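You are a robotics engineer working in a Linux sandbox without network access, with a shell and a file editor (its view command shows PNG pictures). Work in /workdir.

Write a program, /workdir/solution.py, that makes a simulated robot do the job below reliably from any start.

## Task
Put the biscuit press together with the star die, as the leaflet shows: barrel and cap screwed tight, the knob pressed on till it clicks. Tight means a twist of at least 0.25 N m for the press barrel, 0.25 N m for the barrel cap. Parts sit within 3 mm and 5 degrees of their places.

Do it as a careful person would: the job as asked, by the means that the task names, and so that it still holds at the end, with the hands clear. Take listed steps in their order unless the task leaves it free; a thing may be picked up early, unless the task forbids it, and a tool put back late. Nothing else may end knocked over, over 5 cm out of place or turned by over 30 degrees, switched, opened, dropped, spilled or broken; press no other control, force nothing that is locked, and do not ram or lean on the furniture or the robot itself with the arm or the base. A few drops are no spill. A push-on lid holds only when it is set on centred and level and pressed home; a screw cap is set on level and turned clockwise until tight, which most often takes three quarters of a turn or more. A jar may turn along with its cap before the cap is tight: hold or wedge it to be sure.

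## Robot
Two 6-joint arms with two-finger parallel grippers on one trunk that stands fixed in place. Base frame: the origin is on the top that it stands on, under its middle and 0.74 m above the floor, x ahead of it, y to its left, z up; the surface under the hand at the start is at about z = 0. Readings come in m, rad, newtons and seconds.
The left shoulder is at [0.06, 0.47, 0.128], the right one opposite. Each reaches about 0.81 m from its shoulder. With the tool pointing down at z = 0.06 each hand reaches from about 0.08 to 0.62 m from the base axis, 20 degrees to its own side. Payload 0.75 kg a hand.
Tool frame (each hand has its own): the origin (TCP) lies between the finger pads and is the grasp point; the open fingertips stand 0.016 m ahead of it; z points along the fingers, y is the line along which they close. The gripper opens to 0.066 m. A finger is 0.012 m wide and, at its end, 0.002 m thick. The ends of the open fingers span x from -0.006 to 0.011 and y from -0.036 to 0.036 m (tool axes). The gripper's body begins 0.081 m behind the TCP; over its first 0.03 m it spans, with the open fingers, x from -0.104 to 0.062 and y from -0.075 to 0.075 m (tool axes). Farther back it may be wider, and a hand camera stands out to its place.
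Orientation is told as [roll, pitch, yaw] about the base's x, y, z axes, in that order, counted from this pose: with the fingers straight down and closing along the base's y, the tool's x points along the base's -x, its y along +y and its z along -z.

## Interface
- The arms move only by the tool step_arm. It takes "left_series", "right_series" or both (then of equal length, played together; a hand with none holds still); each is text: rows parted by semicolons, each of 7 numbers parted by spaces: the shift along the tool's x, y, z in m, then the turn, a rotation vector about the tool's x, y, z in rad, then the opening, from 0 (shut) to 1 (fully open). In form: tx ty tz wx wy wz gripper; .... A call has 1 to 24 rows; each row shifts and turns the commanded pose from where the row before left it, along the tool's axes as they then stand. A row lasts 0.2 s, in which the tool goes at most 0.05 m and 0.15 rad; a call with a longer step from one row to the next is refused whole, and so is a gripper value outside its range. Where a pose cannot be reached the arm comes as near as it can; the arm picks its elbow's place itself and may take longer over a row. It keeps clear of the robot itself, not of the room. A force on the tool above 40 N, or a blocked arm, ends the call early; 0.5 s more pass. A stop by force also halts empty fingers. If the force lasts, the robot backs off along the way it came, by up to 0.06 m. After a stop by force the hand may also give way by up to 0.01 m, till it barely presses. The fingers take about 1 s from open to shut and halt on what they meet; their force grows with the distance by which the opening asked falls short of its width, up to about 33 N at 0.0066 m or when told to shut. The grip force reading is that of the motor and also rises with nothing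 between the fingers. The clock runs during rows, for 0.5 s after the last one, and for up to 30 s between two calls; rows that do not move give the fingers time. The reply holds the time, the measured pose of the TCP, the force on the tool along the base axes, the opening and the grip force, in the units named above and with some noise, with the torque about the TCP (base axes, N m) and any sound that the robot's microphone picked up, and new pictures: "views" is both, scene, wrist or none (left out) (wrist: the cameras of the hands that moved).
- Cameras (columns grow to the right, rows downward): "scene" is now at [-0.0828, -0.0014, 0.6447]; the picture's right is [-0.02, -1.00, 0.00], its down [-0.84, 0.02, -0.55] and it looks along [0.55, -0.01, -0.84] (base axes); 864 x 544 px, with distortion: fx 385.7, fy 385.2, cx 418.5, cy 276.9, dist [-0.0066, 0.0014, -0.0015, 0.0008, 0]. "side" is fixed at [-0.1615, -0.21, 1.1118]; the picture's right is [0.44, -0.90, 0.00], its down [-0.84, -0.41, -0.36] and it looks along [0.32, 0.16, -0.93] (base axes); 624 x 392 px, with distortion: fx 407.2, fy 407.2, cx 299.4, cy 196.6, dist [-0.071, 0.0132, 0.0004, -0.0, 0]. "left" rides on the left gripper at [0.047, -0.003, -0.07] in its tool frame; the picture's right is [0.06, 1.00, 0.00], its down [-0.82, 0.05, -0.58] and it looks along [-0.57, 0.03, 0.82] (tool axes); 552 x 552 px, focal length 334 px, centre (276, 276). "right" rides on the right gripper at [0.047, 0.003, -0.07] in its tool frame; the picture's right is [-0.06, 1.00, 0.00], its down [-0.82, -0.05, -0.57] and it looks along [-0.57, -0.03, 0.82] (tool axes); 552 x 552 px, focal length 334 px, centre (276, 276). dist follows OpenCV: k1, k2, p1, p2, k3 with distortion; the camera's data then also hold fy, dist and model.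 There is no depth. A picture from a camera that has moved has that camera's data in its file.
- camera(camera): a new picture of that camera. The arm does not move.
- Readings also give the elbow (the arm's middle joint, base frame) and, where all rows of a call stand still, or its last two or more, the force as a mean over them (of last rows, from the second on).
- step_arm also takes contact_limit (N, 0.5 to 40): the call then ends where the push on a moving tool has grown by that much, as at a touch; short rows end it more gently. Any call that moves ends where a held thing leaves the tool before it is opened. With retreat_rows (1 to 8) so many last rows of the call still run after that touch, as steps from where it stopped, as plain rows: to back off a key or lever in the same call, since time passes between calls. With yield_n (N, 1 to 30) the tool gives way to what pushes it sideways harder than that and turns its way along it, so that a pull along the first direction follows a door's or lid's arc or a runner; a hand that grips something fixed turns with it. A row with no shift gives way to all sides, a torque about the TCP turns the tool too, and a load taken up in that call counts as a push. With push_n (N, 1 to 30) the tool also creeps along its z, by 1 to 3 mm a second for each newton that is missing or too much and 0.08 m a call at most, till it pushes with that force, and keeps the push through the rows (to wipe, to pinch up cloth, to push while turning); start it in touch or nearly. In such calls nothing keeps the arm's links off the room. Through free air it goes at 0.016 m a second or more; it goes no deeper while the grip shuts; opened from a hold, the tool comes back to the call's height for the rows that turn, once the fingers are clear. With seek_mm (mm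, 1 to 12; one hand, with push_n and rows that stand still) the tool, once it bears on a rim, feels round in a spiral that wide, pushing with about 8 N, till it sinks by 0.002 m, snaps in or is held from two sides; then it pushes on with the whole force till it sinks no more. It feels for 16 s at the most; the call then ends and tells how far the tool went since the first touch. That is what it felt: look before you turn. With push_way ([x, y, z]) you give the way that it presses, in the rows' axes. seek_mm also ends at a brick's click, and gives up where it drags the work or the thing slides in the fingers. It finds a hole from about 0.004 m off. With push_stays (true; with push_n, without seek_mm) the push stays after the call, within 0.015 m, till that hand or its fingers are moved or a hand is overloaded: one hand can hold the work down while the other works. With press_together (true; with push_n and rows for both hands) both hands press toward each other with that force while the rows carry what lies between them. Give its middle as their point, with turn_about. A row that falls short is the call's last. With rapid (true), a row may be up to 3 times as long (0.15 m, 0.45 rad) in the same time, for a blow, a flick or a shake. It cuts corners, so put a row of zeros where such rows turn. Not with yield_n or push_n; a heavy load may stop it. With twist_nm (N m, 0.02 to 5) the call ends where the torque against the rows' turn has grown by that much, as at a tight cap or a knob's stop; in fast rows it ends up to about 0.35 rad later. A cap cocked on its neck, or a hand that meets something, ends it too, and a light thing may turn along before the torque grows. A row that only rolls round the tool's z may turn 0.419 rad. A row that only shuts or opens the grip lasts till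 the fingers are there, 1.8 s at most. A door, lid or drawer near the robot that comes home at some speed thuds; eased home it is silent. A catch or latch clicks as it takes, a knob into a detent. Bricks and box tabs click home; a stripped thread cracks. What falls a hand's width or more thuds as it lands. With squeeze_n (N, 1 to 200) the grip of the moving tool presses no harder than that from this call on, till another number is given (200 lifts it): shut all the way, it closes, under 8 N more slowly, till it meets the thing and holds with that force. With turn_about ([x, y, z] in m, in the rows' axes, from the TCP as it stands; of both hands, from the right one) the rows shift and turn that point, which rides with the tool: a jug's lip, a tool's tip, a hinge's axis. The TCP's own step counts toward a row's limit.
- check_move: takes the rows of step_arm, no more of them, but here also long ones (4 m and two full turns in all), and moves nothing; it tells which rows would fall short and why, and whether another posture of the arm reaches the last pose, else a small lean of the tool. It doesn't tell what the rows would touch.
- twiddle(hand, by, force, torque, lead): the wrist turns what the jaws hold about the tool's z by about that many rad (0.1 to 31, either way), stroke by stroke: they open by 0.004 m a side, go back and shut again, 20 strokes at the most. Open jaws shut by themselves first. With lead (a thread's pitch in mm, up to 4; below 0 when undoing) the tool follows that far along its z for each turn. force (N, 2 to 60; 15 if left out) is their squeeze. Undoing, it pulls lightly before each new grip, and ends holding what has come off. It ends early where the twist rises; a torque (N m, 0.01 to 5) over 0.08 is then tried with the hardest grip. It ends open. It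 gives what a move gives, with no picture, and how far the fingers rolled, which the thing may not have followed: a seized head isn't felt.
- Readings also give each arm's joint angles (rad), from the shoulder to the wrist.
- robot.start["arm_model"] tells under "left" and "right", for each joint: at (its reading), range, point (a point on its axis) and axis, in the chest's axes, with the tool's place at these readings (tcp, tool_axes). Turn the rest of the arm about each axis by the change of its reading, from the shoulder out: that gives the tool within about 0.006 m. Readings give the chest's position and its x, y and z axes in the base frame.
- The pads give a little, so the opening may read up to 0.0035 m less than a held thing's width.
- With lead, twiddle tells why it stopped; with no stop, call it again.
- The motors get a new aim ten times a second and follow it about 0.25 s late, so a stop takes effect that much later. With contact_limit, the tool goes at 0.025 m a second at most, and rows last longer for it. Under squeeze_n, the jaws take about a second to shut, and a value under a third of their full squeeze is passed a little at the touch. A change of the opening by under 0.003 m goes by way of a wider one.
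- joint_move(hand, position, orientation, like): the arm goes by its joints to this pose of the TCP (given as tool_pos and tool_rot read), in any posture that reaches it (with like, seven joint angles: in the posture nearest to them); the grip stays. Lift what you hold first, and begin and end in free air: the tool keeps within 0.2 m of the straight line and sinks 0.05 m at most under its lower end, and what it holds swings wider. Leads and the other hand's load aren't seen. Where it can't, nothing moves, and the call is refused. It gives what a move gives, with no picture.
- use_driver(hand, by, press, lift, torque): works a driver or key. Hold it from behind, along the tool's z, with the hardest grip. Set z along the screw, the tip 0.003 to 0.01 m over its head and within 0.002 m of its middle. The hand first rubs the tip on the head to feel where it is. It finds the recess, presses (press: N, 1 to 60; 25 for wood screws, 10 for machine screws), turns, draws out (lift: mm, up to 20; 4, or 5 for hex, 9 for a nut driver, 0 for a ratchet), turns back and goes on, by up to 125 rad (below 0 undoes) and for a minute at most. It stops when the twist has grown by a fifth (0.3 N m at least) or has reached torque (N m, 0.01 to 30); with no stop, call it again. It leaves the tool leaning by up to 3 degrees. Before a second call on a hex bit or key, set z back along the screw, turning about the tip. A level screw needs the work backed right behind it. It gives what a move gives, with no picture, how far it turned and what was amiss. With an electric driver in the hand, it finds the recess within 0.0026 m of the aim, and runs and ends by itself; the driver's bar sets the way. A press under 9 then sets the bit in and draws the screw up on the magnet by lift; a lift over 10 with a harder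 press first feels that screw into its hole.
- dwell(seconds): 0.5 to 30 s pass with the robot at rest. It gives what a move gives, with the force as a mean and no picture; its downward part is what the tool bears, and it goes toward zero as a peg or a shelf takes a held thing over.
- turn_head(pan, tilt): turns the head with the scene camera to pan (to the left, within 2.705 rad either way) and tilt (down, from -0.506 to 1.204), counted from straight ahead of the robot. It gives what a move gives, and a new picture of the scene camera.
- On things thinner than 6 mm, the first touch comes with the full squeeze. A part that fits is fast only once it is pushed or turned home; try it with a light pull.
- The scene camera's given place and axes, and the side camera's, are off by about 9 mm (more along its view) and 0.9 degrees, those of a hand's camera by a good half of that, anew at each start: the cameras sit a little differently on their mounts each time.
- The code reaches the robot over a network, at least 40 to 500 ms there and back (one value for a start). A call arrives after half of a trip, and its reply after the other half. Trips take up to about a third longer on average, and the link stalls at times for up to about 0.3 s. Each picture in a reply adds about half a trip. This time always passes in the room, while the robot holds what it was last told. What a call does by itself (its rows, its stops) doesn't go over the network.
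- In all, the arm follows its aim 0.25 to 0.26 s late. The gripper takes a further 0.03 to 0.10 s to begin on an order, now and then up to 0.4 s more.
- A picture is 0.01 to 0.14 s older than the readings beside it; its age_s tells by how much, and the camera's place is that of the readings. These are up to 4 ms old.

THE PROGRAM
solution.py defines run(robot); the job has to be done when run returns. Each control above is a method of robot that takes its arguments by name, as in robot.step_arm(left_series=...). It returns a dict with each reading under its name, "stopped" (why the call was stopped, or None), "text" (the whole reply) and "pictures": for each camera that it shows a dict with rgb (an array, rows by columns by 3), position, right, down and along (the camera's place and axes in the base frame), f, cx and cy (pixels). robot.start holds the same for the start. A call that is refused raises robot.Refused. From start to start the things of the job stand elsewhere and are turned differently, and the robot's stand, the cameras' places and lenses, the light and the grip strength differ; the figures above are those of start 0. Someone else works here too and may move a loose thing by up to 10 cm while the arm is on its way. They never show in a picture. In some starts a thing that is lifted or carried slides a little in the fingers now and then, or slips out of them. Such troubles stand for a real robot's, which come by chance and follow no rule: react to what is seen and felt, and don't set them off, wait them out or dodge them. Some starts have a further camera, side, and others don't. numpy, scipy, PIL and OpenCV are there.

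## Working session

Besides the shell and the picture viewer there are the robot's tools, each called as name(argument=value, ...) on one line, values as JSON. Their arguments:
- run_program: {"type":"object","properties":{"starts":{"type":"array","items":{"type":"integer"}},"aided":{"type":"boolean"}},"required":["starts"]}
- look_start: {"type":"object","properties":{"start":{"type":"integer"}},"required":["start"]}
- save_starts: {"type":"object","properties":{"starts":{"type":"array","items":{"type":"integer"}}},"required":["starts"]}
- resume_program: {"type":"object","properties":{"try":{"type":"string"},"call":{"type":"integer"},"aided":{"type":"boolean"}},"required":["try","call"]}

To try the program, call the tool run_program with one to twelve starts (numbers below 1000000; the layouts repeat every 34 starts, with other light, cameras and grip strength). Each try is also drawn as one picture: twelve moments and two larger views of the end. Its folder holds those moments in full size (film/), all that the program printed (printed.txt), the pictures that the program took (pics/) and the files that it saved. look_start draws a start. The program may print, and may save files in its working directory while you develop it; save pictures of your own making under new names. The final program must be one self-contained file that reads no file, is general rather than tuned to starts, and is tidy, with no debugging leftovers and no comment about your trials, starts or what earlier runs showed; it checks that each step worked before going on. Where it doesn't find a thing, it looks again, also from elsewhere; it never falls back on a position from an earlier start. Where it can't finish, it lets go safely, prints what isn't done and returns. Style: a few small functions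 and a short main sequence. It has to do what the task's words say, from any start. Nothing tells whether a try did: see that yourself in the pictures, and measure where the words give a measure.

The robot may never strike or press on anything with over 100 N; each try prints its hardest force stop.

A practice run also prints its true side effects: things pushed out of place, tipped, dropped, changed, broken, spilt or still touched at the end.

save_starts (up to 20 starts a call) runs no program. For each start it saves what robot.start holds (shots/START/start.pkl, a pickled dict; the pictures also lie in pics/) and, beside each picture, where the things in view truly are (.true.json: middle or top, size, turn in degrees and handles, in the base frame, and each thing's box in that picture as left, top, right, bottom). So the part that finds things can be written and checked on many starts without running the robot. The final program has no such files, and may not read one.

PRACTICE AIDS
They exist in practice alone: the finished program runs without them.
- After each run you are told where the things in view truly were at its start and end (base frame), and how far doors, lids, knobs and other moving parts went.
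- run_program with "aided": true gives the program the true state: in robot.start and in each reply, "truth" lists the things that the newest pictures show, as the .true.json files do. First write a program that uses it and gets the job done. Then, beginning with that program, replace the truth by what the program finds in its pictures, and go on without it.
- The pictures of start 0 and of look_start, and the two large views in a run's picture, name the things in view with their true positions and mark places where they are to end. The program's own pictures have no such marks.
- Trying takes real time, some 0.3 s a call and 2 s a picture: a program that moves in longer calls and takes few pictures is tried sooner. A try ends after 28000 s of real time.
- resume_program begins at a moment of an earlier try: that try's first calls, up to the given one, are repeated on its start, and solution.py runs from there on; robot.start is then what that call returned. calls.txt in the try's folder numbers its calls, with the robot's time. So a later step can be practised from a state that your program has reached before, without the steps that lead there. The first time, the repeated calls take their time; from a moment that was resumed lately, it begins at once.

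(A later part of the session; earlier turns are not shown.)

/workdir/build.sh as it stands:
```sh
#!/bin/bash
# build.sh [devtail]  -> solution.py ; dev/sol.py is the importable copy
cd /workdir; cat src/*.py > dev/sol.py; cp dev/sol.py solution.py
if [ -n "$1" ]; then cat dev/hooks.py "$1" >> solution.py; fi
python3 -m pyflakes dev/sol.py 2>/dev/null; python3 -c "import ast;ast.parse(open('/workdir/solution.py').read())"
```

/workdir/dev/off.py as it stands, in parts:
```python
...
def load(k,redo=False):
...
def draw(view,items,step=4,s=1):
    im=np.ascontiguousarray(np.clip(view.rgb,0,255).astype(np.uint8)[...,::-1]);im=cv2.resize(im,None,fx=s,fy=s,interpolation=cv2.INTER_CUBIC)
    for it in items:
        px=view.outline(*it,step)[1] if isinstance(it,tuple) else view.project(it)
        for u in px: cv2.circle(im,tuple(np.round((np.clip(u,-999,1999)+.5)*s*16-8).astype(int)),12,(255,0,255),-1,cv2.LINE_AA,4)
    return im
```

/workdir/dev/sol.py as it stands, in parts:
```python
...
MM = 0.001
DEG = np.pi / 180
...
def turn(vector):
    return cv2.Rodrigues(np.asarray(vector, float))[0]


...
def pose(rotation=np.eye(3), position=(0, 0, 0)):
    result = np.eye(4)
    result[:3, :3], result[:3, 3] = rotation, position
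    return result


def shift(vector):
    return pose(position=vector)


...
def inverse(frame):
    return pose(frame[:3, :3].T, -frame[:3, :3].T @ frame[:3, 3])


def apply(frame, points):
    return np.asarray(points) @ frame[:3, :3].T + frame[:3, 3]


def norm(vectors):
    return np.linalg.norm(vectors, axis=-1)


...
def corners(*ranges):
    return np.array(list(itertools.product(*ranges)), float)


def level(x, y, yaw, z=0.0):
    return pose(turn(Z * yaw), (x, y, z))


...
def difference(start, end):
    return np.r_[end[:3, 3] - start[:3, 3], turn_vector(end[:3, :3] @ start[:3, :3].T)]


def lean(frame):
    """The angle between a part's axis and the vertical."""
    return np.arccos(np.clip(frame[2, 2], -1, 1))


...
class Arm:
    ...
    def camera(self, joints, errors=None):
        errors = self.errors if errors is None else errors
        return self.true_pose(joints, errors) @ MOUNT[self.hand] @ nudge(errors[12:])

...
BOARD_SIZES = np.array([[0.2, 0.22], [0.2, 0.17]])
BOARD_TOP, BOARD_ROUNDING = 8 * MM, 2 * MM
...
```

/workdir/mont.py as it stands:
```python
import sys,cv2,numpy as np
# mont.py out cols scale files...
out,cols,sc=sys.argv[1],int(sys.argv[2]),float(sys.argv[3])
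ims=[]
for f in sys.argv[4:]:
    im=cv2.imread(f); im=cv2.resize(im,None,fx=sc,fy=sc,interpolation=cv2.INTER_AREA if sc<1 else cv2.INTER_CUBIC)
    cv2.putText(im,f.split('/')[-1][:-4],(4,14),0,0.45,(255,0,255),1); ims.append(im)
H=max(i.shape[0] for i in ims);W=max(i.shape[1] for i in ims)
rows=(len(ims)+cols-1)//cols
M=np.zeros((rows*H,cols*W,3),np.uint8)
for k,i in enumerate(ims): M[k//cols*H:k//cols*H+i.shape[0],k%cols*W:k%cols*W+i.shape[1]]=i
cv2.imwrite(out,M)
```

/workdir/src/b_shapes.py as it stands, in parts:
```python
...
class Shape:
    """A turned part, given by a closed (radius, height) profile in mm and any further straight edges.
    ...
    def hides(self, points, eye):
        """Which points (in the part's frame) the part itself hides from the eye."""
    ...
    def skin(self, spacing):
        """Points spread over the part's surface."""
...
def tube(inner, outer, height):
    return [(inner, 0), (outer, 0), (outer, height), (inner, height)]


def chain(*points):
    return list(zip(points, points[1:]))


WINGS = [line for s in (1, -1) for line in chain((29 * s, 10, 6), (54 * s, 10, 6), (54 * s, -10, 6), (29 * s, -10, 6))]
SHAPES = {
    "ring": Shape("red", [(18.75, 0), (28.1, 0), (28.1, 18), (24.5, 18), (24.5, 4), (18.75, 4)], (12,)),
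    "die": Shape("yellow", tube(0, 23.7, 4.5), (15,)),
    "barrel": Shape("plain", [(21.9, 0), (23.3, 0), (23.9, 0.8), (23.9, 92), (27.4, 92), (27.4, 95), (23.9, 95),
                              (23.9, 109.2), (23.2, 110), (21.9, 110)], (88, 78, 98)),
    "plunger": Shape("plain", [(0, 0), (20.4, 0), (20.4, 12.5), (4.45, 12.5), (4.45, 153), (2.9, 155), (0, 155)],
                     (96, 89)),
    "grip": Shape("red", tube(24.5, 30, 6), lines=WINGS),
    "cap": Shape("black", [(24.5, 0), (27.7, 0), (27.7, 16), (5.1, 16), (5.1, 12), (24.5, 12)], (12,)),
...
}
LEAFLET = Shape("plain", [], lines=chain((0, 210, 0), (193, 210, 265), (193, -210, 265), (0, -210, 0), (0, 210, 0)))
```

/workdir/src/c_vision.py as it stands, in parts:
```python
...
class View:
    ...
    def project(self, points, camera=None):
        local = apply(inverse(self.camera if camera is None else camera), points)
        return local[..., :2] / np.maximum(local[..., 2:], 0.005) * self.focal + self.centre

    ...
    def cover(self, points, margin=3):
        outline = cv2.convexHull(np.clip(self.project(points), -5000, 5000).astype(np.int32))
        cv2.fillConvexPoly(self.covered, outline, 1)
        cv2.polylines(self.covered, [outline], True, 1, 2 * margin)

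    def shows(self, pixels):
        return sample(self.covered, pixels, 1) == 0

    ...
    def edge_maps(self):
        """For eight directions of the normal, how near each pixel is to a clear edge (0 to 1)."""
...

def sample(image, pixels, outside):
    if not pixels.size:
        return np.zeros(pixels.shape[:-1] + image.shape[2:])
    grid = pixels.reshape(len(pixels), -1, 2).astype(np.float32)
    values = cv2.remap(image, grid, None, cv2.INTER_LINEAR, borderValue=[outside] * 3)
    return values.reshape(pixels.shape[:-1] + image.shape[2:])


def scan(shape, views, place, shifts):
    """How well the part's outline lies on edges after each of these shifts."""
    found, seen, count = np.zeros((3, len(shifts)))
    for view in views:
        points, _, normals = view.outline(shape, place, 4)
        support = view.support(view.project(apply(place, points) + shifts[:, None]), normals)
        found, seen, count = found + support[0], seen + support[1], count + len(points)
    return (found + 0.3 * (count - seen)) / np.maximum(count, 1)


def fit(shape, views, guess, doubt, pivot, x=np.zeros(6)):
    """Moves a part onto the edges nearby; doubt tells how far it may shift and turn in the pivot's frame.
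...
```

```bash
cd /workdir; cat src/e_room.py src/f_calibrate.py; cat dev/off.py dev/hooks.py dev/d1.py
```

```text
# ---------------------------------------------------------------- keeping clear

def solid(points):
    """The planes that bound the convex hull of these points."""
    return np.unique(ConvexHull(points).equations.round(6), axis=0)


def rod_between(start, end, radius):
    return np.vstack([radius * heading(np.arange(12) * np.pi / 6) + point for point in (start, end)])


FLOOR = np.array([[0, 0, 1, 3 * MM]])
TRUNK = [rod_between([0, 0, 0], [0, 0, 0.045], 0.048), rod_between([0, 0, 0.04], [-0.16, 0, 0.55], 0.03)]
LIFTS = [0, 0.12, 0.25, 0.45]


class Room:
    """The free room of one arm among convex solids, with its fingers this far apart and a load in them."""

    def __init__(self, arm, solids, width=FULL_OPENING, load=np.zeros((0, 3))):
        self.arm, self.planes = arm, np.vstack(solids).astype(np.float32)
        self.firsts = np.cumsum([0] + [len(planes) for planes in solids[:-1]])
        points, needs = hand_balls(round(width, 3))
        self.points, self.needs = np.vstack([points, load]), np.r_[needs, np.full(len(load), 2 * MM), [45 * MM] * 10]

    def distance(self, points):
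        heights = self.planes[:, :3] @ points.T.astype(np.float32) + self.planes[:, 3:]
        return np.maximum.reduceat(heights, self.firsts).min(0)

    def clearance(self, joints):
        frames = self.arm.base(self.arm.errors) @ link_frames(self.arm.hand, joints + self.arm.errors[:6])
        forearm = np.linspace(frames[2][:3, 3], frames[4][:3, 3], 10)
        return (self.distance(np.vstack([apply(frames[-1], self.points), forearm])) - self.needs).min()

    def posture(self, tool, near=np.zeros(6)):
        """The joint angles for a tool pose, or None where it is out of reach or the wrist nearly straight."""
        joints = self.arm.solve(tool, near)
        return joints if in_range(joints) and abs(joints[4] + self.arm.errors[4]) > 0.25 else None

    def travel(self, goal):
        """Swings to these joint angles, raising the arm as far as the way needs."""
        start, best = self.arm.joints, (-np.inf, None)
        wanted = min(25 * MM, self.clearance(start), self.clearance(goal)) - MM
        for tucked, (up, down) in itertools.product((0, 0.5, 1), sorted(itertools.product(LIFTS, LIFTS), key=sum)):
            first, last = start - np.eye(6)[1] * up, goal - np.eye(6)[1] * down
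            middle = (first + last) / 2
            middle[1:3] += tucked * (self.arm.home - middle)[1:3]
            path = [first] * (up > 0) + [middle] * (tucked > 0) + [last] * (down > 0) + [goal]
            room = min(self.clearance(joints) for a, b in zip([start] + path, path)
                       for joints in np.linspace(a, b, int(np.max(abs(b - a) / [1, 1, 1, 2, 2, 4]) / 0.04) + 2))
            if room > best[0] and all(map(in_range, path)):
                best = room, path
            if best[0] >= wanted:
                break
        if best[0] < min(wanted, 0):
            raise Trouble(f"the {self.arm.hand} arm finds no free way")
        for joints in best[1]:
            self.arm.swing(joints)


# ---------------------------------------------------------------- calibration on the boards

BOARD_SIZES = np.array([[0.2, 0.22], [0.2, 0.17]])
BOARD_TOP, BOARD_ROUNDING = 8 * MM, 2 * MM
ARM_DOUBTS = np.r_[0.03, 0.012, 0.012, 0.07, 0.03, 0.05, [0.004] * 3, [0.006] * 3, [0.004] * 3, [0.008] * 3]
DOUBTS = np.r_[ARM_DOUBTS, ARM_DOUBTS, [0.008] * 3, [0.015] * 3, [0.02, 0.02, 0.1] * 2]


def tealness(view):
    """Higher on the boards than on the table, and not a number on things of other colours."""
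    red, green, blue = np.moveaxis(view.rgb + 4, -1, 0)
    teal = np.log(green / red)
    teal[(green < 45) | (blue < green / 2) | (teal < -0.35) | (teal > 0.55) | (view.covered > 0)] = np.nan
    return teal


def find_boards(view):
    """The rough place (x, y, yaw) of each board."""
    grid = corners(np.arange(-0.1, 0.65, 0.004), np.arange(-0.6, 0.6, 0.004), [BOARD_TOP]).reshape(-1, 300, 3)
    teal = sample(tealness(view), view.project(grid), np.nan)
    plan = np.nan_to_num(np.clip((teal - np.nanpercentile(teal, 30)) / 0.08 - 1, -1, 1))
    window, boards = corners(*[np.arange(-45, 46) * 0.004] * 2, [0]).reshape(91, 91, 3), []
    for size in BOARD_SIZES:
        tries = []
        for yaw in np.arange(-30, 31, 3) * DEG:
            outside = (abs(window @ turn(Z * yaw))[..., :2] - size / 2).max(-1)
            score = cv2.filter2D(plan, -1, -np.sign(outside) * (abs(outside) < 0.024), borderType=cv2.BORDER_CONSTANT)
            tries.append((score.max(), *grid.reshape(-1, 3)[score.argmax(), :2], yaw))
        boards.append(max(tries)[1:])
        plan[(abs(apply(inverse(level(*boards[-1])), grid))[..., :2] < size / 2).all(-1)] = -1
    return np.array(boards)


def board_edges(boards, eye):
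    """Points where the sight lines graze the boards' far edges, and the ways out over those edges."""
    points, outs = [], []
    for board, size in zip(boards, BOARD_SIZES):
        for out, along in ((X, Y), (-X, Y), (Y, X), (-Y, X)):
            edge = (out + np.outer(np.linspace(-0.9, 0.9, 20), along)) * np.r_[size / 2, 0]
            points.append(apply(level(*board, BOARD_TOP), edge))
            outs.append(np.tile(turn(Z * board[2]) @ out, (20, 1)))
    points, outs = np.vstack(points), np.vstack(outs)
    ahead, below = ((points - eye) * outs).sum(1, keepdims=True), eye[2] - BOARD_TOP
    return points + BOARD_ROUNDING * (unit(outs * below + Z * ahead) - outs - Z), outs, ahead[:, 0] > 0.003


def measure_boards(view, boards, reach):
    """Which of the boards' edge points are found within reach pixels, where, and the edges' normals."""
    points, outs, far = board_edges(boards, view.camera[:3, 3])
    pixels, normals = view.across(points, np.cross(outs, Z))
    normals *= np.sign((normals * (view.project(points + outs * MM) - pixels)).sum(1, keepdims=True))
    profile = sample(tealness(view), pixels[:, None] + normals[:, None] * np.arange(-reach - 4, reach + 5)[:, None], np.nan)
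    windows = np.lib.stride_tricks.sliding_window_view(profile, 9, axis=1)
    drop = np.nan_to_num(windows[..., :4].mean(2) - windows[..., 5:].mean(2))
    best = windows[np.arange(len(points)), drop.argmax(1)]
    inside, outside = best[:, :3].mean(1), best[:, 6:].mean(1)
    fine = (best[:, 2:7].sum(1) - 5 * outside) / (inside - outside + 1e-9) - 2.5
    found = (drop.max(1) > 0.1) & (abs(fine) < 1.5) & (far | (reach > 10))
    return found, (pixels + normals * (drop.argmax(1) - reach + fine)[:, None])[found], normals[found]


def adjust(arms, scene, views, boards):
    """Finds the errors of the arms and of the scene camera, and the boards' places, that explain the pictures.

    Returns the boards' places and the median miss in pixels for each camera.
    """
    x, given = np.zeros(len(DOUBTS)), scene.camera
    cameras = [(scene, 2, lambda x: given @ nudge(x[36:42]))]
    cameras += [(view, k, lambda x, k=k, view=view: arms[k].camera(view.joints, x[18 * k:18 * k + 18]))
                for k in range(2) for view in views[k]]
    for reach in (60, 40, 25, 15, 8, 5, 3, 3, 3):
        matrix, pull, misses = np.diag(DOUBTS ** -2), -x / DOUBTS ** 2, [[], [], []]
        for view, k, camera in cameras:
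            view.camera = camera(x)
            found, pixels, normals = measure_boards(view, boards + x[42:].reshape(2, 3), reach)

            def offsets(x):
                points = board_edges(boards + x[42:].reshape(2, 3), view.camera[:3, 3])[0][found]
                return ((view.project(points, camera(x)) - pixels) * normals).sum(1)

            miss, slope = slopes(offsets, x)
            spread = max(reach / 3 - 0.6, 0.4)
            weight = 1 / (spread ** 2 + miss ** 2) / 4
            matrix += slope.T @ (slope * weight[:, None])
            pull -= slope.T @ (miss * weight)
            misses[k] += list(abs(miss))
        x = x + np.linalg.solve(matrix, pull)
    for view, _, camera in cameras:
        view.camera = camera(x)
    arms[0].errors, arms[1].errors = x[:18], x[18:36]
    return boards + x[42:].reshape(2, 3), [np.median(miss) if len(miss) > 40 else np.inf for miss in misses]


def board_views(room, boards, count, random):
    """Pictures of the boards from many postures of an arm."""
    arm, view, postures = room.arm, room.arm.look(), []
    for _ in range(5000):
        place = [random.uniform(0.08, 0.42), np.sign(SHOULDER[arm.hand][1]) * random.uniform(-0.1, 0.42), 0.235]
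        slant = turn(heading(random.uniform(0, 2 * np.pi)) * random.uniform(10, 45) * DEG)
        joints = room.posture(pose(slant @ tool_rotation(random.uniform(0, 2 * np.pi)), place))
        if joints is not None and abs(joints[3]) < 1.1 and len(postures) < count and room.clearance(joints) > 0.02:
            camera = arm.camera(joints)
            points, outs, far = board_edges(boards, camera[:3, 3])
            seen = far & view.shows(view.project(points, camera)) & (norm(points - camera[:3, 3]) < 0.55)
            if abs(outs[seen, :2]).sum(0).min() > 16:
                postures.append(joints)
    views = []
    for joints in sorted(postures, key=lambda joints: joints[5]):
        room.travel(joints)
        views.append(arm.look())
    room.travel(arm.home)
    return views


def back_wall(boards, gap):
    return np.array([[-1, 0, 0, boards[:, 0].mean() + gap]])


def calibrate(robot, arms, random):
    """Calibrates both arms and the scene camera; returns the boards' places and the pictures, the scene's first."""
    for arm in arms:
        arm.swing(arm.home)
    scene = View(robot.turn_head(pan=0.0, tilt=1.13)["pictures"]["scene"])
    boards = find_boards(scene)
    x = boards[:, 0].mean()
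    behind = solid(np.vstack([corners([x + 0.09, x + 0.4], [-0.5, 0.5], [0]), corners([x + 0.2, x + 0.4], [-0.5, 0.5], [0.28])]))
    solids = [FLOOR - [0, 0, 0, 0.17], behind, back_wall(boards, 0.36)] + [solid(points) for points in TRUNK]
    views = [board_views(Room(arm, solids), boards, 12, random) for arm in arms]
    KEEP.update(scene=scene, views=views, boards=boards)
    boards, misses = adjust(arms, scene, views, boards)
    print(misses)
    return boards, [scene] + views[0] + views[1]
import sys,pickle,glob,os,time;sys.path.insert(0,'/workdir/dev')
from sol import *
np.set_printoptions(precision=2,suppress=True,linewidth=200)
def mk(p): return View({**p,'rgb':cv2.imdecode(p['rgb'],1)})
def load(k,redo=False):
    f=sorted(glob.glob(f'/workdir/runs/*_start{k}/data.pkl'))[-1];D=pickle.load(open(f,'rb'));scene=mk(D['scene']);views=[]
    arms=[Arm(None,h,{}) for h in('left','right')]
    for vs in D['views']:
        views.append([])
        for p,q,c in vs:
            v=mk(p);v.joints=q;v.covered=np.unpackbits(c).reshape(552,552).astype(np.float32);views[-1].append(v)
    allv=[scene]+views[0]+views[1];c=f[:-4]+'_cal.pkl'
    if redo or not os.path.exists(c):
        b,m=adjust(arms,scene,views,D['boards0']);pickle.dump((b,[a.errors for a in arms],[v.camera for v in allv]),open(c,'wb'))
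    b,e,cams=pickle.load(open(c,'rb'))
    for a,x in zip(arms,e):a.errors=x
    for v,x in zip(allv,cams):v.camera=x
    T=D['truth'];tb=np.array([T[n]['centre'] for n in('die board','barrel board')])[:,:2]
    d=b[1,:2]-b[0,:2];e=tb[1]-tb[0];yaw=np.arctan2(*d[::-1])-np.arctan2(*e[::-1]);G=level(*b[:,:2].mean(0),yaw)@level(*-tb.mean(0),0)
    return arms,b,allv,T,G
def draw(view,items,step=4,s=1):
    im=np.ascontiguousarray(np.clip(view.rgb,0,255).astype(np.uint8)[...,::-1]);im=cv2.resize(im,None,fx=s,fy=s,interpolation=cv2.INTER_CUBIC)
    for it in items:
        px=view.outline(*it,step)[1] if isinstance(it,tuple) else view.project(it)
        for u in px: cv2.circle(im,tuple(np.round((np.clip(u,-999,1999)+.5)*s*16-8).astype(int)),12,(255,0,255),-1,cv2.LINE_AA,4)
    return im

# ======== development hooks
import pickle, os, sys, time
np.set_printoptions(precision=2, suppress=True, linewidth=200)
KEEP = {}
_init = View.__init__
def _keep(self, picture):
    _init(self, picture); self.picture = {**picture, 'rgb': cv2.imencode('.png', picture['rgb'])[1]}
View.__init__ = _keep
def run(robot):
    readings = dict(robot.start); arms = [Arm(robot, h, readings) for h in ('left', 'right')]
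    boards, views = calibrate(robot, arms, np.random.default_rng(0))
    T = {t['name']: t for t in robot.start['truth']}; T.update({t['name']: t for t in robot.camera(camera='scene')['truth']})
    pickle.dump(dict(truth=T, boards0=KEEP['boards'], scene=KEEP['scene'].picture, views=[[(v.picture, v.joints, np.packbits(v.covered > 0)) for v in vs] for vs in KEEP['views']]), open('data.pkl', 'wb'))
    print(boards * [1e3, 1e3, 1 / DEG], [(T[n]['centre'], T[n]['yaw']) for n in ('die board', 'barrel board')], len(views))
    for a in arms: print(a.errors * 1e3)
```

```bash
cd /workdir/dev; cat > t1.py <<'E'
from off import *
for k in (0,13):
    arms,b,views,T,G=load(k)
    for n,t in T.items(): print(n,t)
    print(b)
    cv2.imwrite(f'../v/s{k}.png',draw(views[0],[],s=1))
E
python3 t1.py; cd ..; python3 mont.py v/m.png 1 1 v/s0.png v/s13.png
```

```text
die ring {'name': 'die ring', 'centre': [0.174, -0.003, 0.009], 'size': [0.057, 0.057, 0.018], 'yaw': 113.0, 'tilt': 0, 'foot_top_z': [0.0, 0.018]}
star die {'name': 'star die', 'centre': [0.178, -0.185, 0.019], 'size': [0.048, 0.048, 0.005], 'yaw': 90.0, 'tilt': 0, 'foot_top_z': [0.016, 0.021]}
plunger {'name': 'plunger', 'centre': [0.084, 0.276, 0.078], 'size': [0.041, 0.041, 0.155], 'yaw': -90.0, 'tilt': 0, 'foot_top_z': [0.0, 0.155]}
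finger grip {'name': 'finger grip', 'centre': [0.288, -0.16, 0.019], 'size': [0.108, 0.06, 0.006], 'yaw': -90.0, 'tilt': 0, 'foot_top_z': [0.016, 0.022]}
stop sleeve {'name': 'stop sleeve', 'centre': [0.048, -0.088, 0.012], 'size': [0.02, 0.02, 0.024], 'yaw': -167.0, 'tilt': 0, 'foot_top_z': [0.0, 0.024]}
press barrel {'name': 'press barrel', 'centre': [0.408, 0.281, 0.055], 'size': [0.055, 0.055, 0.11], 'yaw': 87.0, 'tilt': 0, 'foot_top_z': [0.0, 0.11]}
barrel cap {'name': 'barrel cap', 'centre': [0.189, 0.296, 0.016], 'size': [0.056, 0.056, 0.016], 'yaw': -111.0, 'tilt': 0, 'foot_top_z': [0.008, 0.024]}
plunger knob {'name': 'plunger knob', 'centre': [0.096, 0.035, 0.015], 'size': [0.034, 0.034, 0.029], 'yaw': 46.0, 'tilt': 0, 'foot_top_z': [0.0, 0.029]}
ribbon die {'name': 'ribbon die', 'centre': [0.178, -0.26, 0.019], 'size': [0.048, 0.048, 0.005], 'yaw': 90.0, 'tilt': 0, 'foot_top_z': [0.016, 0.021]}
yellow t-shirt {'name': 'yellow t-shirt', 'centre': [0.2, -0.693, 0.011], 'corners': [[0.11, -0.596, 0.005], [0.102, -0.796, 0.002], [0.293, -0.793, 0.019], [0.288, -0.598, 0.018]], 'top_z': 0.033}
barrel board {'name': 'barrel board', 'centre': [0.238, 0.22, 0.004], 'size': [0.17, 0.2, 0.008], 'yaw': -90.0, 'tilt': 0, 'foot_top_z': [0.0, 0.008]}
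die board {'name': 'die board', 'centre': [0.238, -0.185, 0.008], 'size': [0.22, 0.2, 0.016], 'yaw': -90.0, 'tilt': 0, 'foot_top_z': [0.0, 0.016]}
[[ 0.23 -0.18 -0.  ]
 [ 0.24  0.22 -0.  ]]
die ring {'name': 'die ring', 'centre': [0.298, -0.071, 0.009], 'size': [0.057, 0.057, 0.018], 'yaw': -85.0, 'tilt': 0, 'foot_top_z': [0.0, 0.018]}
star die {'name': 'star die', 'centre': [0.178, -0.285, 0.019], 'size': [0.048, 0.048, 0.005], 'yaw': 90.0, 'tilt': 0, 'foot_top_z': [0.016, 0.021]}
plunger {'name': 'plunger', 'centre': [0.103, -0.13, 0.078], 'size': [0.041, 0.041, 0.155], 'yaw': -176.0, 'tilt': 0, 'foot_top_z': [0.0, 0.155]}
finger grip {'name': 'finger grip', 'centre': [0.288, -0.26, 0.019], 'size': [0.108, 0.06, 0.006], 'yaw': -90.0, 'tilt': 0, 'foot_top_z': [0.016, 0.022]}
stop sleeve {'name': 'stop sleeve', 'centre': [0.224, -0.418, 0.009], 'size': [0.02, 0.02, 0.024], 'yaw': 0.0, 'tilt': 90, 'foot_top_z': [-0.004, 0.022]}
press barrel {'name': 'press barrel', 'centre': [0.047, 0.142, 0.055], 'size': [0.055, 0.055, 0.11], 'yaw': 60.0, 'tilt': 0, 'foot_top_z': [0.0, 0.11]}
barrel cap {'name': 'barrel cap', 'centre': [0.245, 0.281, 0.008], 'size': [0.056, 0.056, 0.016], 'yaw': 89.0, 'tilt': 0, 'foot_top_z': [0.0, 0.016]}
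plunger knob {'name': 'plunger knob', 'centre': [0.13, 0.017, 0.015], 'size': [0.034, 0.034, 0.029], 'yaw': 152.0, 'tilt': 72, 'foot_top_z': [-0.011, 0.041]}
press leaflet {'name': 'press leaflet', 'centre': [0.489, -0.076, 0.133], 'size': [0.42, 0.193, 0.265], 'yaw': -81.0, 'tilt': 0, 'foot_top_z': [0.0, 0.265]}
barrel board {'name': 'barrel board', 'centre': [0.238, 0.12, 0.004], 'size': [0.17, 0.2, 0.008], 'yaw': -90.0, 'tilt': 0, 'foot_top_z': [0.0, 0.008]}
die board {'name': 'die board', 'centre': [0.238, -0.285, 0.008], 'size': [0.22, 0.2, 0.016], 'yaw': -90.0, 'tilt': 0, 'foot_top_z': [0.0, 0.016]}
ribbon die {'name': 'ribbon die', 'centre': [0.178, -0.36, 0.019], 'size': [0.048, 0.048, 0.005], 'yaw': 90.0, 'tilt': 0, 'foot_top_z': [0.016, 0.021]}
flower die {'name': 'flower die', 'centre': [0.178, -0.21, 0.019], 'size': [0.048, 0.048, 0.005], 'yaw': 90.0, 'tilt': 0, 'foot_top_z': [0.016, 0.021]}
yellow t-shirt {'name': 'yellow t-shirt', 'centre': [0.2, -0.793, 0.011], 'corners': [[0.11, -0.696, 0.005], [0.102, -0.896, 0.002], [0.293, -0.893, 0.019], [0.288, -0.698, 0.018]], 'top_z': 0.033}
[[ 0.24 -0.28  0.01]
 [ 0.24  0.12  0.01]]
```

View /workdir/v/m.png

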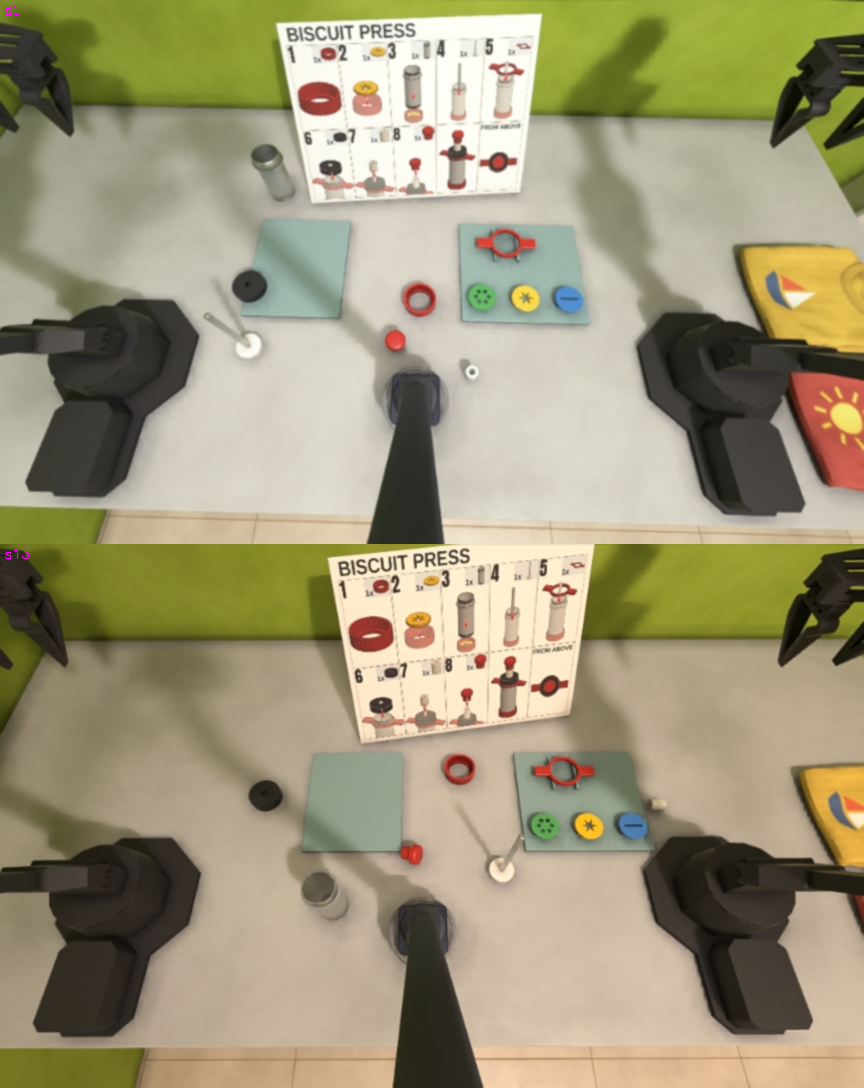

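```bash
cd /workdir/dev; cat > t2.py <<'E'
from off import *
def leaf(d,h,w=210): return Shape("plain", [], lines=chain((0, w, 0), (d, w, h), (d, -w, h), (0, -w, 0), (0, w, 0)))
for k in (13,32,9):
    arms,b,views,T,G=load(k)
    t=T['press leaflet']; P=G@level(*t['centre'][:2],(t['yaw']+90)*DEG)@shift([-.0965,0,0])
    for d in (110,120,130,140,150,160):
        S=leaf(d,265)
        Q,s=fit(S,views,P,[.004,.004,.002,0,0,.02],P)
        print(k,d,round(s,2),difference(P,Q)*1e3)
E
python3 t2.py
```

```text
13 110 0.75 [ 0.42 -0.08  5.53  0.    0.    6.44]
13 120 0.76 [ 0.51 -0.02  5.35 -0.    0.    6.5 ]
13 130 0.8 [ 0.51  0.12  5.31 -0.    0.    6.59]
13 140 0.86 [ 0.61  0.07  5.15 -0.    0.    6.76]
13 150 0.97 [ 0.53 -0.17  5.37 -0.    0.    6.6 ]
13 160 0.93 [ 0.07 -0.46  6.36  0.   -0.    5.67]
32 110 0.66 [ 0.86 -0.42  4.4  -0.    0.    5.02]
32 120 0.67 [ 0.96 -0.39  4.2  -0.    0.    4.88]
32 130 0.7 [ 0.97 -0.27  4.15 -0.    0.    5.01]
32 140 0.74 [ 0.78 -0.24  4.56 -0.    0.    5.25]
32 150 0.81 [ 0.33 -0.8   5.48 -0.    0.    5.03]
32 160 0.72 [-0.11 -0.7   6.24 -0.   -0.    5.84]
9 110 0.68 [ 1.77  1.02  2.94  0.    0.   -7.52]
9 120 0.7 [ 2.15  0.89  2.35  0.    0.   -8.63]
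9 130 0.73 [ 2.16  0.83  2.29  0.    0.   -8.43]
9 140 0.81 [ 1.4   0.9   3.6   0.    0.   -6.62]
9 150 0.89 [ 0.18  0.89  5.43 -0.    0.   -4.01]
9 160 0.83 [-0.44  0.71  6.3  -0.   -0.   -3.91]
```

```bash
cd /workdir; python3 - <<'E'
import re
s=open('src/b_shapes.py').read()
s=s.replace('chain((0, 210, 0), (193, 210, 265), (193, -210, 265), (0, -210, 0), (0, 210, 0))','chain((0, 210, 5), (150, 210, 265), (150, -210, 265), (0, -210, 5), (0, 210, 5))')
open('src/b_shapes.py','w').write(s)
E
./build.sh; cat >> dev/off.py <<'E'
NAMES={'die ring':'ring','star die':'die','press barrel':'barrel','plunger':'plunger','finger grip':'grip','barrel cap':'cap','stop sleeve':'sleeve','plunger knob':'knob','flower die':'flower die','ribbon die':'ribbon die'}
E
cd dev; cat > t3.py <<'E'
from off import *
import collections
S=collections.defaultdict(list)
for k in (0,9,12,13,14,19,25,28,32):
    arms,b,views,T,G=load(k)
    for n,m in NAMES.items():
        if n not in T: print(k,n,'missing');continue
        t=T[n]
        if t['tilt']>3: print(k,n,t);continue
        P=G@level(*t['centre'][:2],t['yaw']*DEG,t['foot_top_z'][0]);sh=SHAPES[m]
        for v in views:
            pts=sh.skin(.005);pts=pts[~sh.hides(pts,apply(inverse(P),v.camera[:3,3]))];px=v.project(apply(P,pts));px=px[v.shows(px)]
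            if len(px)<.7*len(pts) or not len(px):continue
            c=sample(v.rgb,px,0)+4
            S[m].append(np.median(np.c_[np.log(c[:,0]/c[:,1]),np.log(c[:,2]/c[:,1]),np.log(c.max(1))],0))
for m,x in S.items(): print(m,len(x),*np.percentile(x,[3,50,97],axis=0).T)
E
python3 t3.py; cat ../lay.py; ls ../shots/0 ../shots/0/pics
```

```text
0 flower die missing
13 stop sleeve {'name': 'stop sleeve', 'centre': [0.224, -0.418, 0.009], 'size': [0.02, 0.02, 0.024], 'yaw': 0.0, 'tilt': 90, 'foot_top_z': [-0.004, 0.022]}
13 plunger knob {'name': 'plunger knob', 'centre': [0.13, 0.017, 0.015], 'size': [0.034, 0.034, 0.029], 'yaw': 152.0, 'tilt': 72, 'foot_top_z': [-0.011, 0.041]}
14 press barrel {'name': 'press barrel', 'centre': [0.298, 0.357, 0.025], 'size': [0.055, 0.055, 0.11], 'yaw': -177.0, 'tilt': 88, 'foot_top_z': [-0.01, 0.061]}
14 stop sleeve {'name': 'stop sleeve', 'centre': [0.362, -0.272, 0.009], 'size': [0.02, 0.02, 0.024], 'yaw': -86.0, 'tilt': 90, 'foot_top_z': [-0.004, 0.022]}
19 plunger {'name': 'plunger', 'centre': [0.064, 0.26, 0.013], 'size': [0.041, 0.041, 0.155], 'yaw': -76.0, 'tilt': 96, 'foot_top_z': [-0.023, 0.049]}
19 barrel cap {'name': 'barrel cap', 'centre': [0.178, 0.129, 0.014], 'size': [0.056, 0.056, 0.016], 'yaw': 7.0, 'tilt': 12, 'foot_top_z': [-0.001, 0.028]}
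25 press barrel {'name': 'press barrel', 'centre': [0.476, 0.345, 0.026], 'size': [0.055, 0.055, 0.11], 'yaw': 145.0, 'tilt': 88, 'foot_top_z': [-0.015, 0.067]}
25 barrel cap {'name': 'barrel cap', 'centre': [0.232, 0.267, 0.015], 'size': [0.056, 0.056, 0.016], 'yaw': 124.0, 'tilt': 15, 'foot_top_z': [-0.003, 0.032]}
28 press barrel {'name': 'press barrel', 'centre': [0.304, -0.01, 0.035], 'size': [0.055, 0.055, 0.11], 'yaw': -102.0, 'tilt': 77, 'foot_top_z': [-0.005, 0.075]}
32 press barrel {'name': 'press barrel', 'centre': [0.425, -0.014, 0.025], 'size': [0.055, 0.055, 0.11], 'yaw': 1.0, 'tilt': 88, 'foot_top_z': [-0.01, 0.061]}
ring 130 [0.07 0.93 1.15] [-0.25 -0.16 -0.08] [4.6  4.87 5.31]
die 94 [0.01 0.15 0.26] [-1.51 -0.96 -0.41] [5.34 5.51 5.56]
barrel 50 [-0.04  0.    0.05] [-0.23 -0.14 -0.06] [4.26 4.8  5.03]
plunger 76 [-0.01  0.04  0.13] [-0.18 -0.11 -0.06] [4.96 5.19 5.41]
grip 115 [0.7  0.96 1.1 ] [-0.27 -0.19 -0.1 ] [4.92 5.18 5.4 ]
cap 72 [-0.03  0.04  0.13] [-0.28 -0.09 -0.02] [3.75 4.19 4.88]
sleeve 66 [-0.01  0.03  0.13] [-0.17 -0.13 -0.07] [4.92 5.16 5.37]
knob 78 [0.55 0.92 1.11] [-0.29 -0.19 -0.08] [4.83 5.18 5.44]
ribbon die 90 [-0.52 -0.42 -0.21] [0.22 0.31 0.36] [4.92 5.23 5.47]
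flower die 91 [-0.59 -0.51 -0.25] [-0.66 -0.58 -0.33] [4.94 5.18 5.45]
import json,glob,pickle,sys
names=['die ring','star die','press barrel','plunger','barrel cap','stop sleeve','plunger knob','barrel board','press leaflet']
def truth(i):
    T={}
    for f in glob.glob(f'/workdir/shots/{i}/pics/*.true.json'):
        for t in json.load(open(f))['things']: T[t['name']]=t
    return T
if __name__=='__main__':
  print(names)
  for i in map(int,sys.argv[1:]):
    T=truth(i)
    s=''
    for n in names:
        if n in T:
            t=T[n]; s+='%4d,%4d,%2d%s|'%(t['centre'][0]*1000,t['centre'][1]*1000,t['foot_top_z'][0]*1000, ('t%d'%t['tilt'] if t['tilt'] else '')+('y%d'%t['yaw'] if n in('press leaflet',) else ''))
        else: s+='  none |'
    print(i,s, T['finger grip']['yaw'], set(T)-set(names)-{'finger grip','ribbon die','flower die','die board'})
../shots/0:
pics
start.pkl

../shots/0/pics:
000_left.json
000_left.png
000_left.true.json
000_right.json
000_right.png
000_right.true.json
000_scene.json
000_scene.png
000_scene.true.json
000_side.json
000_side.png
000_side.true.json
```

```bash
cd /workdir; python3 - <<'E'
s=open('src/b_shapes.py').read()
s=s.replace('''WINGS = [line for s in (1, -1) for line in chain((29 * s, 10, 6), (54 * s, 10, 6), (54 * s, -10, 6), (29 * s, -10, 6))]''','''WINGS = [line for s in (1, -1) for line in chain((10, 29 * s, 6), (10, 54 * s, 6), (-10, 54 * s, 6), (-10, 29 * s, 6))]''')
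s=s.replace('''Shape("red", tube(24.5, 30, 6), lines=WINGS)''','''Shape("red", tube(24.5, 30, 6), (0,), WINGS)''')
open('src/b_shapes.py','w').write(s)
E
cat > src/g_survey.py <<'E'


# ---------------------------------------------------------------- finding things

COLOURS = {  # lower and upper bounds of log(red / green), log(blue / green) and the brightest channel
    "red": ([0.4, -0.6, 0], [3, 0.3, 300]), "yellow": ([-0.15, -4, 120], [0.45, -0.45, 300]),
    "green": ([-3, -3, 60], [-0.28, -0.33, 300]), "blue": ([-3, 0.1, 60], [0, 3, 300]),
    "black": ([-0.3, -0.5, 0], [0.35, 0.3, 125]), "plain": ([-0.3, -0.5, 40], [0.35, 0.2, 300])}
FOUND = 0.5


def find_leaflet(views, boards):
    shifts = corners(np.arange(0.06, 0.24, 0.003), np.arange(-0.15, 0.2, 0.003), [0])
    tries = []
    for yaw in np.arange(-18, 19, 1.5) * DEG:
        guess = level(*boards[:, :2].mean(0), yaw)
        scores = scan(LEAFLET, views[:1], guess, shifts)
        tries.append((scores.max(), shift(shifts[scores.argmax()]) @ guess))
    guess = max(tries, key=lambda item: item[0])[1]
    return fit(LEAFLET, views, guess, [0.004, 0.004, 0.001, 0, 0, 0.02], guess)


def coloured(view, colour):
    ratios = np.log((view.rgb[..., ::2] + 4) / (view.rgb[..., 1:2] + 4))
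    features, (low, high) = np.dstack([ratios, view.rgb.max(-1)]), COLOURS[colour]
    return ((features > low) & (features < high)).all(-1).astype(np.float32)


def proposals(shape, view, rotations, spots):
    """The likeliest poses of a part that rests, turned in one of these ways, on one of these spots."""
    colour, eye, found = coloured(view, shape.colour), view.camera[:3, 3], []
    edges = (view.edge_maps.max(0) * (1 - view.covered) > 0.5).astype(np.uint8)
    pixels = view.project(spots + Z * 0.015)
    gaps = sample(cv2.distanceTransform(1 - edges, cv2.DIST_L2, 3), pixels, 1000) * norm(spots - eye) / view.focal[0]
    spots = spots[view.shows(pixels) & (gaps < 0.04)]
    probes = shape.skin(6 * MM)
    probes = probes[::len(probes) // 16]
    for rotation in rotations:
        places = spots - rotation @ shape.middle * [1, 1, 0] - Z * (shape.hull @ rotation[2]).min()
        places = places[sample(colour, view.project(places[:, None] + probes @ rotation.T), 0).mean(1) > 0.6]
        tiles = view.project(places) // 70 @ [1, 100]
        for tile in np.unique(tiles):
            here = places[tiles == tile]
            scores = scan(shape, [view], pose(rotation, here.mean(0)), here - here.mean(0))
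            found.append((scores.max(), pose(rotation, here[scores.argmax()])))
    return [place for _, place in sorted(found, key=lambda item: -item[0])[:12]]


def best_views(shape, views, place, count=6):
    """Those views that show the whole part largest."""
    def worth(view):
        return view.shows(view.project(apply(place, shape.hull))).mean() ** 2 / norm(view.camera[:3, 3] - place[:3, 3])
    return sorted(views, key=worth)[-count:]


def search(shape, views, spots):
    """The pose of a part that may stand or lie on any of these spots, or None."""
    lying = [turn(Z * yaw * DEG) @ turn(Y * tilt * DEG) for tilt in shape.tilts for yaw in range(0, 360, 12)]
    results = [(None, FOUND)]
    for view, rotations in itertools.product(views, ([np.eye(3)], lying)):
        tries = []
        for guess in proposals(shape, view, rotations, spots):
            ray = view.camera[:3, 3] - apply(guess, shape.middle)
            shifts = np.outer(np.arange(-4, 13, 2) * MM, ray / ray[2])[:, None] + corners(*[[-1.5, 0, 1.5]] * 2, [0]) * MM
            near = best_views(shape, views, guess)
            scores = scan(shape, near, guess, shifts.reshape(-1, 3))
            tries.append((scores.max(), shift(shifts.reshape(-1, 3)[scores.argmax()]) @ guess, near))
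        for _, guess, near in sorted(tries, key=lambda item: -item[0])[:3]:
            results.append(fit(shape, near, guess, [0.004] * 3 + [0.1] * 3, shift(apply(guess, shape.middle))))
        DEBUG.append((len(rotations), [round(t[0], 2) for t in sorted(tries, key=lambda item: -item[0])[:3]], [round(r[1], 2) for r in results[-3:]]))
        if max(share for _, share in results) > 0.65:
            break
    return max(results, key=lambda result: result[1])[0]
DEBUG=[]
E
./build.sh; cd dev; cat > t4.py <<'E'
from off import *
for k in map(int,sys.argv[1:]):
    arms,b,views,T,G=load(k);t0=time.time()
    L,s=find_leaflet(views,b)
    if 'press leaflet' in T:
        t=T['press leaflet']; P=G@level(*t['centre'][:2],(t['yaw']+90)*DEG)@shift([-.0965,0,0]);print(k,'leaflet',round(s,2),difference(P,L)*1e3,round(time.time()-t0,1))
    for v in views: v.cover(apply(L,LEAFLET.hull)+Z*.0,0)
    spots=corners(np.arange(-.12,.58,.003),np.arange(-.56,.56,.003),[0])
    for bb,size in zip(b,BOARD_SIZES): spots[(abs(apply(inverse(level(*bb)),spots))[:,:2]<size/2).all(1),2]=BOARD_TOP
    items=[]
    for m in ('die','flower die','ribbon die','grip','ring','knob','cap','barrel','plunger','sleeve'):
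        n=[a for a in NAMES if NAMES[a]==m][0];t0=time.time();DEBUG.clear();sh=SHAPES[m]
        P=search(sh,views,spots)
        if P is None: print(m,'NONE',DEBUG[:4]);continue
        for v in views: v.cover(apply(P,sh.hull),1)
        items.append((sh,P))
        if n in T: print('  ',m,(apply(P,sh.middle)-apply(G,T[n]['centre']))*1e3,round(lean(P)/DEG),T[n]['tilt'],round(time.time()-t0,1),DEBUG[:4],len(DEBUG))
    cv2.imwrite(f'../v/s{k}.png',draw(views[0],items))
E
python3 t4.py 13 19
```

```text
13 leaflet 1.0 [ 0.32 -0.25  0.82  0.   -0.    6.13] 3.5Traceback (most recent call last):
  File "/workdir/dev/t4.py", line 13, in <module>
    P=search(sh,views,spots)
  File "/workdir/dev/sol.py", line 798, in search
    for guess in proposals(shape, view, rotations, spots):
                 ~~~~~~~~~^^^^^^^^^^^^^^^^^^^^^^^^^^^^^^^
  File "/workdir/dev/sol.py", line 770, in proposals
    gaps = sample(cv2.distanceTransform(1 - edges, cv2.DIST_L2, 3), pixels, 1000) * norm(spots - eye) / view.focal[0]
           ~~~~~~^^^^^^^^^^^^^^^^^^^^^^^^^^^^^^^^^^^^^^^^^^^^^^^^^^^^^^^^^^^^^^^^
  File "/workdir/dev/sol.py", line 338, in sample
    values = cv2.remap(image, grid, None, cv2.INTER_LINEAR, borderValue=[outside] * 3)
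cv2.error: OpenCV(4.12.0) /io/opencv/modules/imgproc/src/imgwarp.cpp:1713: error: (-215:Assertion failed) dst.cols < SHRT_MAX && dst.rows < SHRT_MAX && src.cols < SHRT_MAX && src.rows < SHRT_MAX in function 'remap'
```

```bash
cd /workdir; python3 - <<'E'
s=open('src/c_vision.py').read()
a=s.index('def sample(');b=s.index('def scan(')
s=s[:a]+'''def sample(image, pixels, outside):
    count = pixels.size // 2
    grid = np.resize(pixels.astype(np.float32).ravel(), (count // 512 + 1, 512, 2))
    values = cv2.remap(image, grid, None, cv2.INTER_LINEAR, borderValue=[outside] * 3)
    return values.reshape(-1, *image.shape[2:])[:count].reshape(pixels.shape[:-1] + image.shape[2:])


'''+s[b:]
open('src/c_vision.py','w').write(s)
E
./build.sh; cd dev; python3 t4.py 13 19
```

```text
13 leaflet 1.0 [ 0.32 -0.25  0.82  0.   -0.    6.13] 3.2
   die [-0.34 -0.   -0.66] 2 0 0.5 [(1, [np.float64(0.79), np.float64(0.47)], [0.5, np.float32(0.89), np.float32(0.53)])] 1
   flower die [-0.33 -0.07 -0.6 ] 1 0 0.4 [(1, [np.float64(0.83), np.float64(0.56)], [0.5, np.float32(0.9), np.float32(0.67)])] 1
   ribbon die [-0.39 -0.37 -0.84] 2 0 0.3 [(1, [np.float64(0.84), np.float64(0.76), np.float64(0.59)], [np.float32(0.88), np.float32(0.87), np.float32(0.88)])] 1
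   grip [ 0.07 -0.02  0.12] 0 0 0.6 [(1, [np.float64(0.84), np.float64(0.62), np.float64(0.54)], [np.float32(0.89), np.float32(0.88), np.float32(0.47)])] 1
   ring [0.37 0.12 0.16] 0 0 0.2 [(1, [np.float64(0.9)], [0.5, np.float32(0.93)])] 1
   knob [-0.11  0.19  0.63] 72 72 4.6 [(1, [np.float64(0.49)], [0.5, np.float32(0.54)]), (60, [np.float64(0.8), np.float64(0.63), np.float64(0.63)], [np.float32(0.93), np.float32(0.9), np.float32(0.88)])] 2
   cap [-0.52 -0.62  0.08] 1 0 0.7 [(1, [np.float64(0.82), np.float64(0.35), np.float64(0.32)], [np.float32(0.92), np.float32(0.42), np.float32(0.4)])] 1
   barrel [ 0.22 -0.03 -0.14] 0 0 0.8 [(1, [np.float64(0.85), np.float64(0.39), np.float64(0.34)], [np.float32(0.9), np.float32(0.47), np.float32(0.4)])] 1
   plunger [-0.19 -0.24  0.49] 0 0 0.7 [(1, [np.float64(0.84), np.float64(0.31), np.float64(0.3)], [np.float32(0.94), np.float32(0.38), np.float32(0.36)])] 1
   sleeve [306.77 552.84  -3.68] 87 90 12.5 [(1, [np.float64(0.43), np.float64(0.42), np.float64(0.38)], [np.float32(0.62), np.float32(0.54), np.float32(0.52)]), (30, [np.float64(0.43), np.float64(0.43), np.float64(0.37)], [np.float32(0.57), np.float32(0.57), np.float32(0.55)]), (1, [np.float64(0.3), np.float64(0.28), np.float64(0.26)], [np.float32(0.39), np.float32(0.37), np.float32(0.41)]), (30, [np.float64(0.39), np.float64(0.39), np.float64(0.35)], [np.float32(0.48), np.float32(0.48), np.float32(0.51)])] 6
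19 leaflet 0.99 [ 0.19  0.56  1.21 -0.   -0.   -7.55] 2.9
   die [-0.27 -0.22 -0.78] 1 0 0.5 [(1, [np.float64(0.84)], [0.5, np.float32(0.88)])] 1
   flower die [-0.34 -0.46 -0.58] 0 0 0.3 [(1, [np.float64(0.84), np.float64(0.35)], [0.5, np.float32(0.86), np.float32(0.44)])] 1
   ribbon die [-0.53 -0.44 -1.32] 1 0 0.3 [(1, [np.float64(0.8)], [0.5, np.float32(0.82)])] 1
   grip [ 0.12 -0.22 -0.11] 0 0 0.4 [(1, [np.float64(0.78), np.float64(0.76), np.float64(0.6)], [np.float32(0.87), np.float32(0.87), np.float32(0.51)])] 1
   ring [-0.05 -0.66 -0.2 ] 0 0 0.2 [(1, [np.float64(0.86)], [0.5, np.float32(0.95)])] 1
   knob [-0.04 -0.78 -0.35] 0 0 0.5 [(1, [np.float64(0.91)], [0.5, np.float32(0.96)])] 1
   cap [ 0.35  0.14 -0.3 ] 12 12 0.7 [(1, [np.float64(0.72), np.float64(0.45), np.float64(0.33)], [np.float32(0.91), np.float32(0.39), np.float32(0.34)])] 1
   barrel [-0.02 -0.14  0.13] 0 0 1.0 [(1, [np.float64(0.83), np.float64(0.34), np.float64(0.29)], [np.float32(0.91), np.float32(0.43), np.float32(0.35)])] 1
   plunger [-1.26 -1.15 -3.93] 97 96 22.7 [(1, [np.float64(0.33), np.float64(0.31), np.float64(0.29)], [np.float32(0.41), np.float32(0.4), np.float32(0.43)]), (60, [np.float64(0.67), np.float64(0.53), np.float64(0.49)], [np.float32(0.71), np.float32(0.57), np.float32(0.48)])] 2
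   sleeve [-0.08 -0.21  0.07] 1 0 0.4 [(1, [np.float64(0.86), np.float64(0.67), np.float64(0.36)], [np.float32(0.94), np.float32(0.94), np.float32(0.5)])] 1
```

```bash
cd /workdir/dev; cat > t5.py <<'E'
from off import *
k=13;arms,b,views,T,G=load(k);sh=SHAPES['sleeve'];t=T['stop sleeve'];c=apply(G,t['centre']);print(c)
ims=[]
res=[]
for yaw in range(0,180,12):
    R=turn(Z*yaw*DEG)@turn(Y*np.pi/2);P=pose(R,c-R@sh.middle);near=best_views(sh,views,P)
    Q,s=fit(sh,near,P,[.004]*3+[.1]*3,shift(c));res.append((s,yaw,Q));print(yaw,s,scan(sh,views[:1],P,corners([-2,0,2],[-2,0,2],[0])*MM).max(),[views.index(v) for v in near])
s,yaw,Q=max(res,key=lambda r:r[0]);print(apply(Q,sh.middle))
for v in [views[0]]+near:
    u=v.project(c).astype(int);im=draw(v,[(sh,Q)],s=4);im=cv2.copyMakeBorder(im,200,200,200,200,0);u=np.clip(u,0,2000)*4+200
    ims.append(im[u[1]-120:u[1]+120,u[0]-120:u[0]+120])
    print(v.rgb[tuple(np.clip(v.project(c).astype(int),0,543)[::-1])])
cv2.imwrite('../v/m.png',np.hstack([i for i in ims if i.shape==(240,240,3)]))
E
python3 t5.py
```

```text
[ 0.23 -0.42  0.01]
0 0.6248001 0.5698348629859186 [24, 23, 14, 17, 16, 21]
12 0.5129632 0.44406961625622166 [24, 23, 14, 17, 16, 21]
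24 0.55635047 0.41906944397957097 [24, 23, 14, 17, 16, 21]
36 0.4927846 0.4856735660183814 [24, 23, 14, 17, 16, 21]
48 0.49550793 0.5790832273421749 [24, 23, 14, 17, 16, 21]
60 0.6074549 0.5956086804789882 [24, 23, 14, 17, 16, 21]
72 0.6584514 0.5866478335472846 [24, 23, 14, 17, 16, 21]
84 0.87793493 0.6328658442343434 [24, 23, 14, 17, 16, 21]
96 0.8494242 0.6371295682845577 [24, 23, 14, 17, 16, 21]
108 0.66510665 0.6046552350444179 [24, 23, 14, 17, 16, 21]
120 0.5693201 0.5365626427435106 [24, 23, 14, 17, 16, 21]
132 0.5630578 0.47021441305837325 [24, 23, 14, 17, 16, 21]
144 0.5279554 0.5161756084811303 [24, 23, 14, 17, 16, 21]
156 0.65434176 0.5223474810200353 [24, 23, 14, 17, 16, 21]
168 0.6052487 0.5332738199541646 [24, 23, 14, 17, 16, 21]
[ 0.23 -0.42  0.01]
[153.63 165.52 145.8 ]
[105.79 101.14  80.15]
[224.36 211.29 193.56]
[169.01 155.23 127.05]
[204.96 187.64 160.38]
[195.35 178.99 151.27]
[229.3  212.18 185.77]
```

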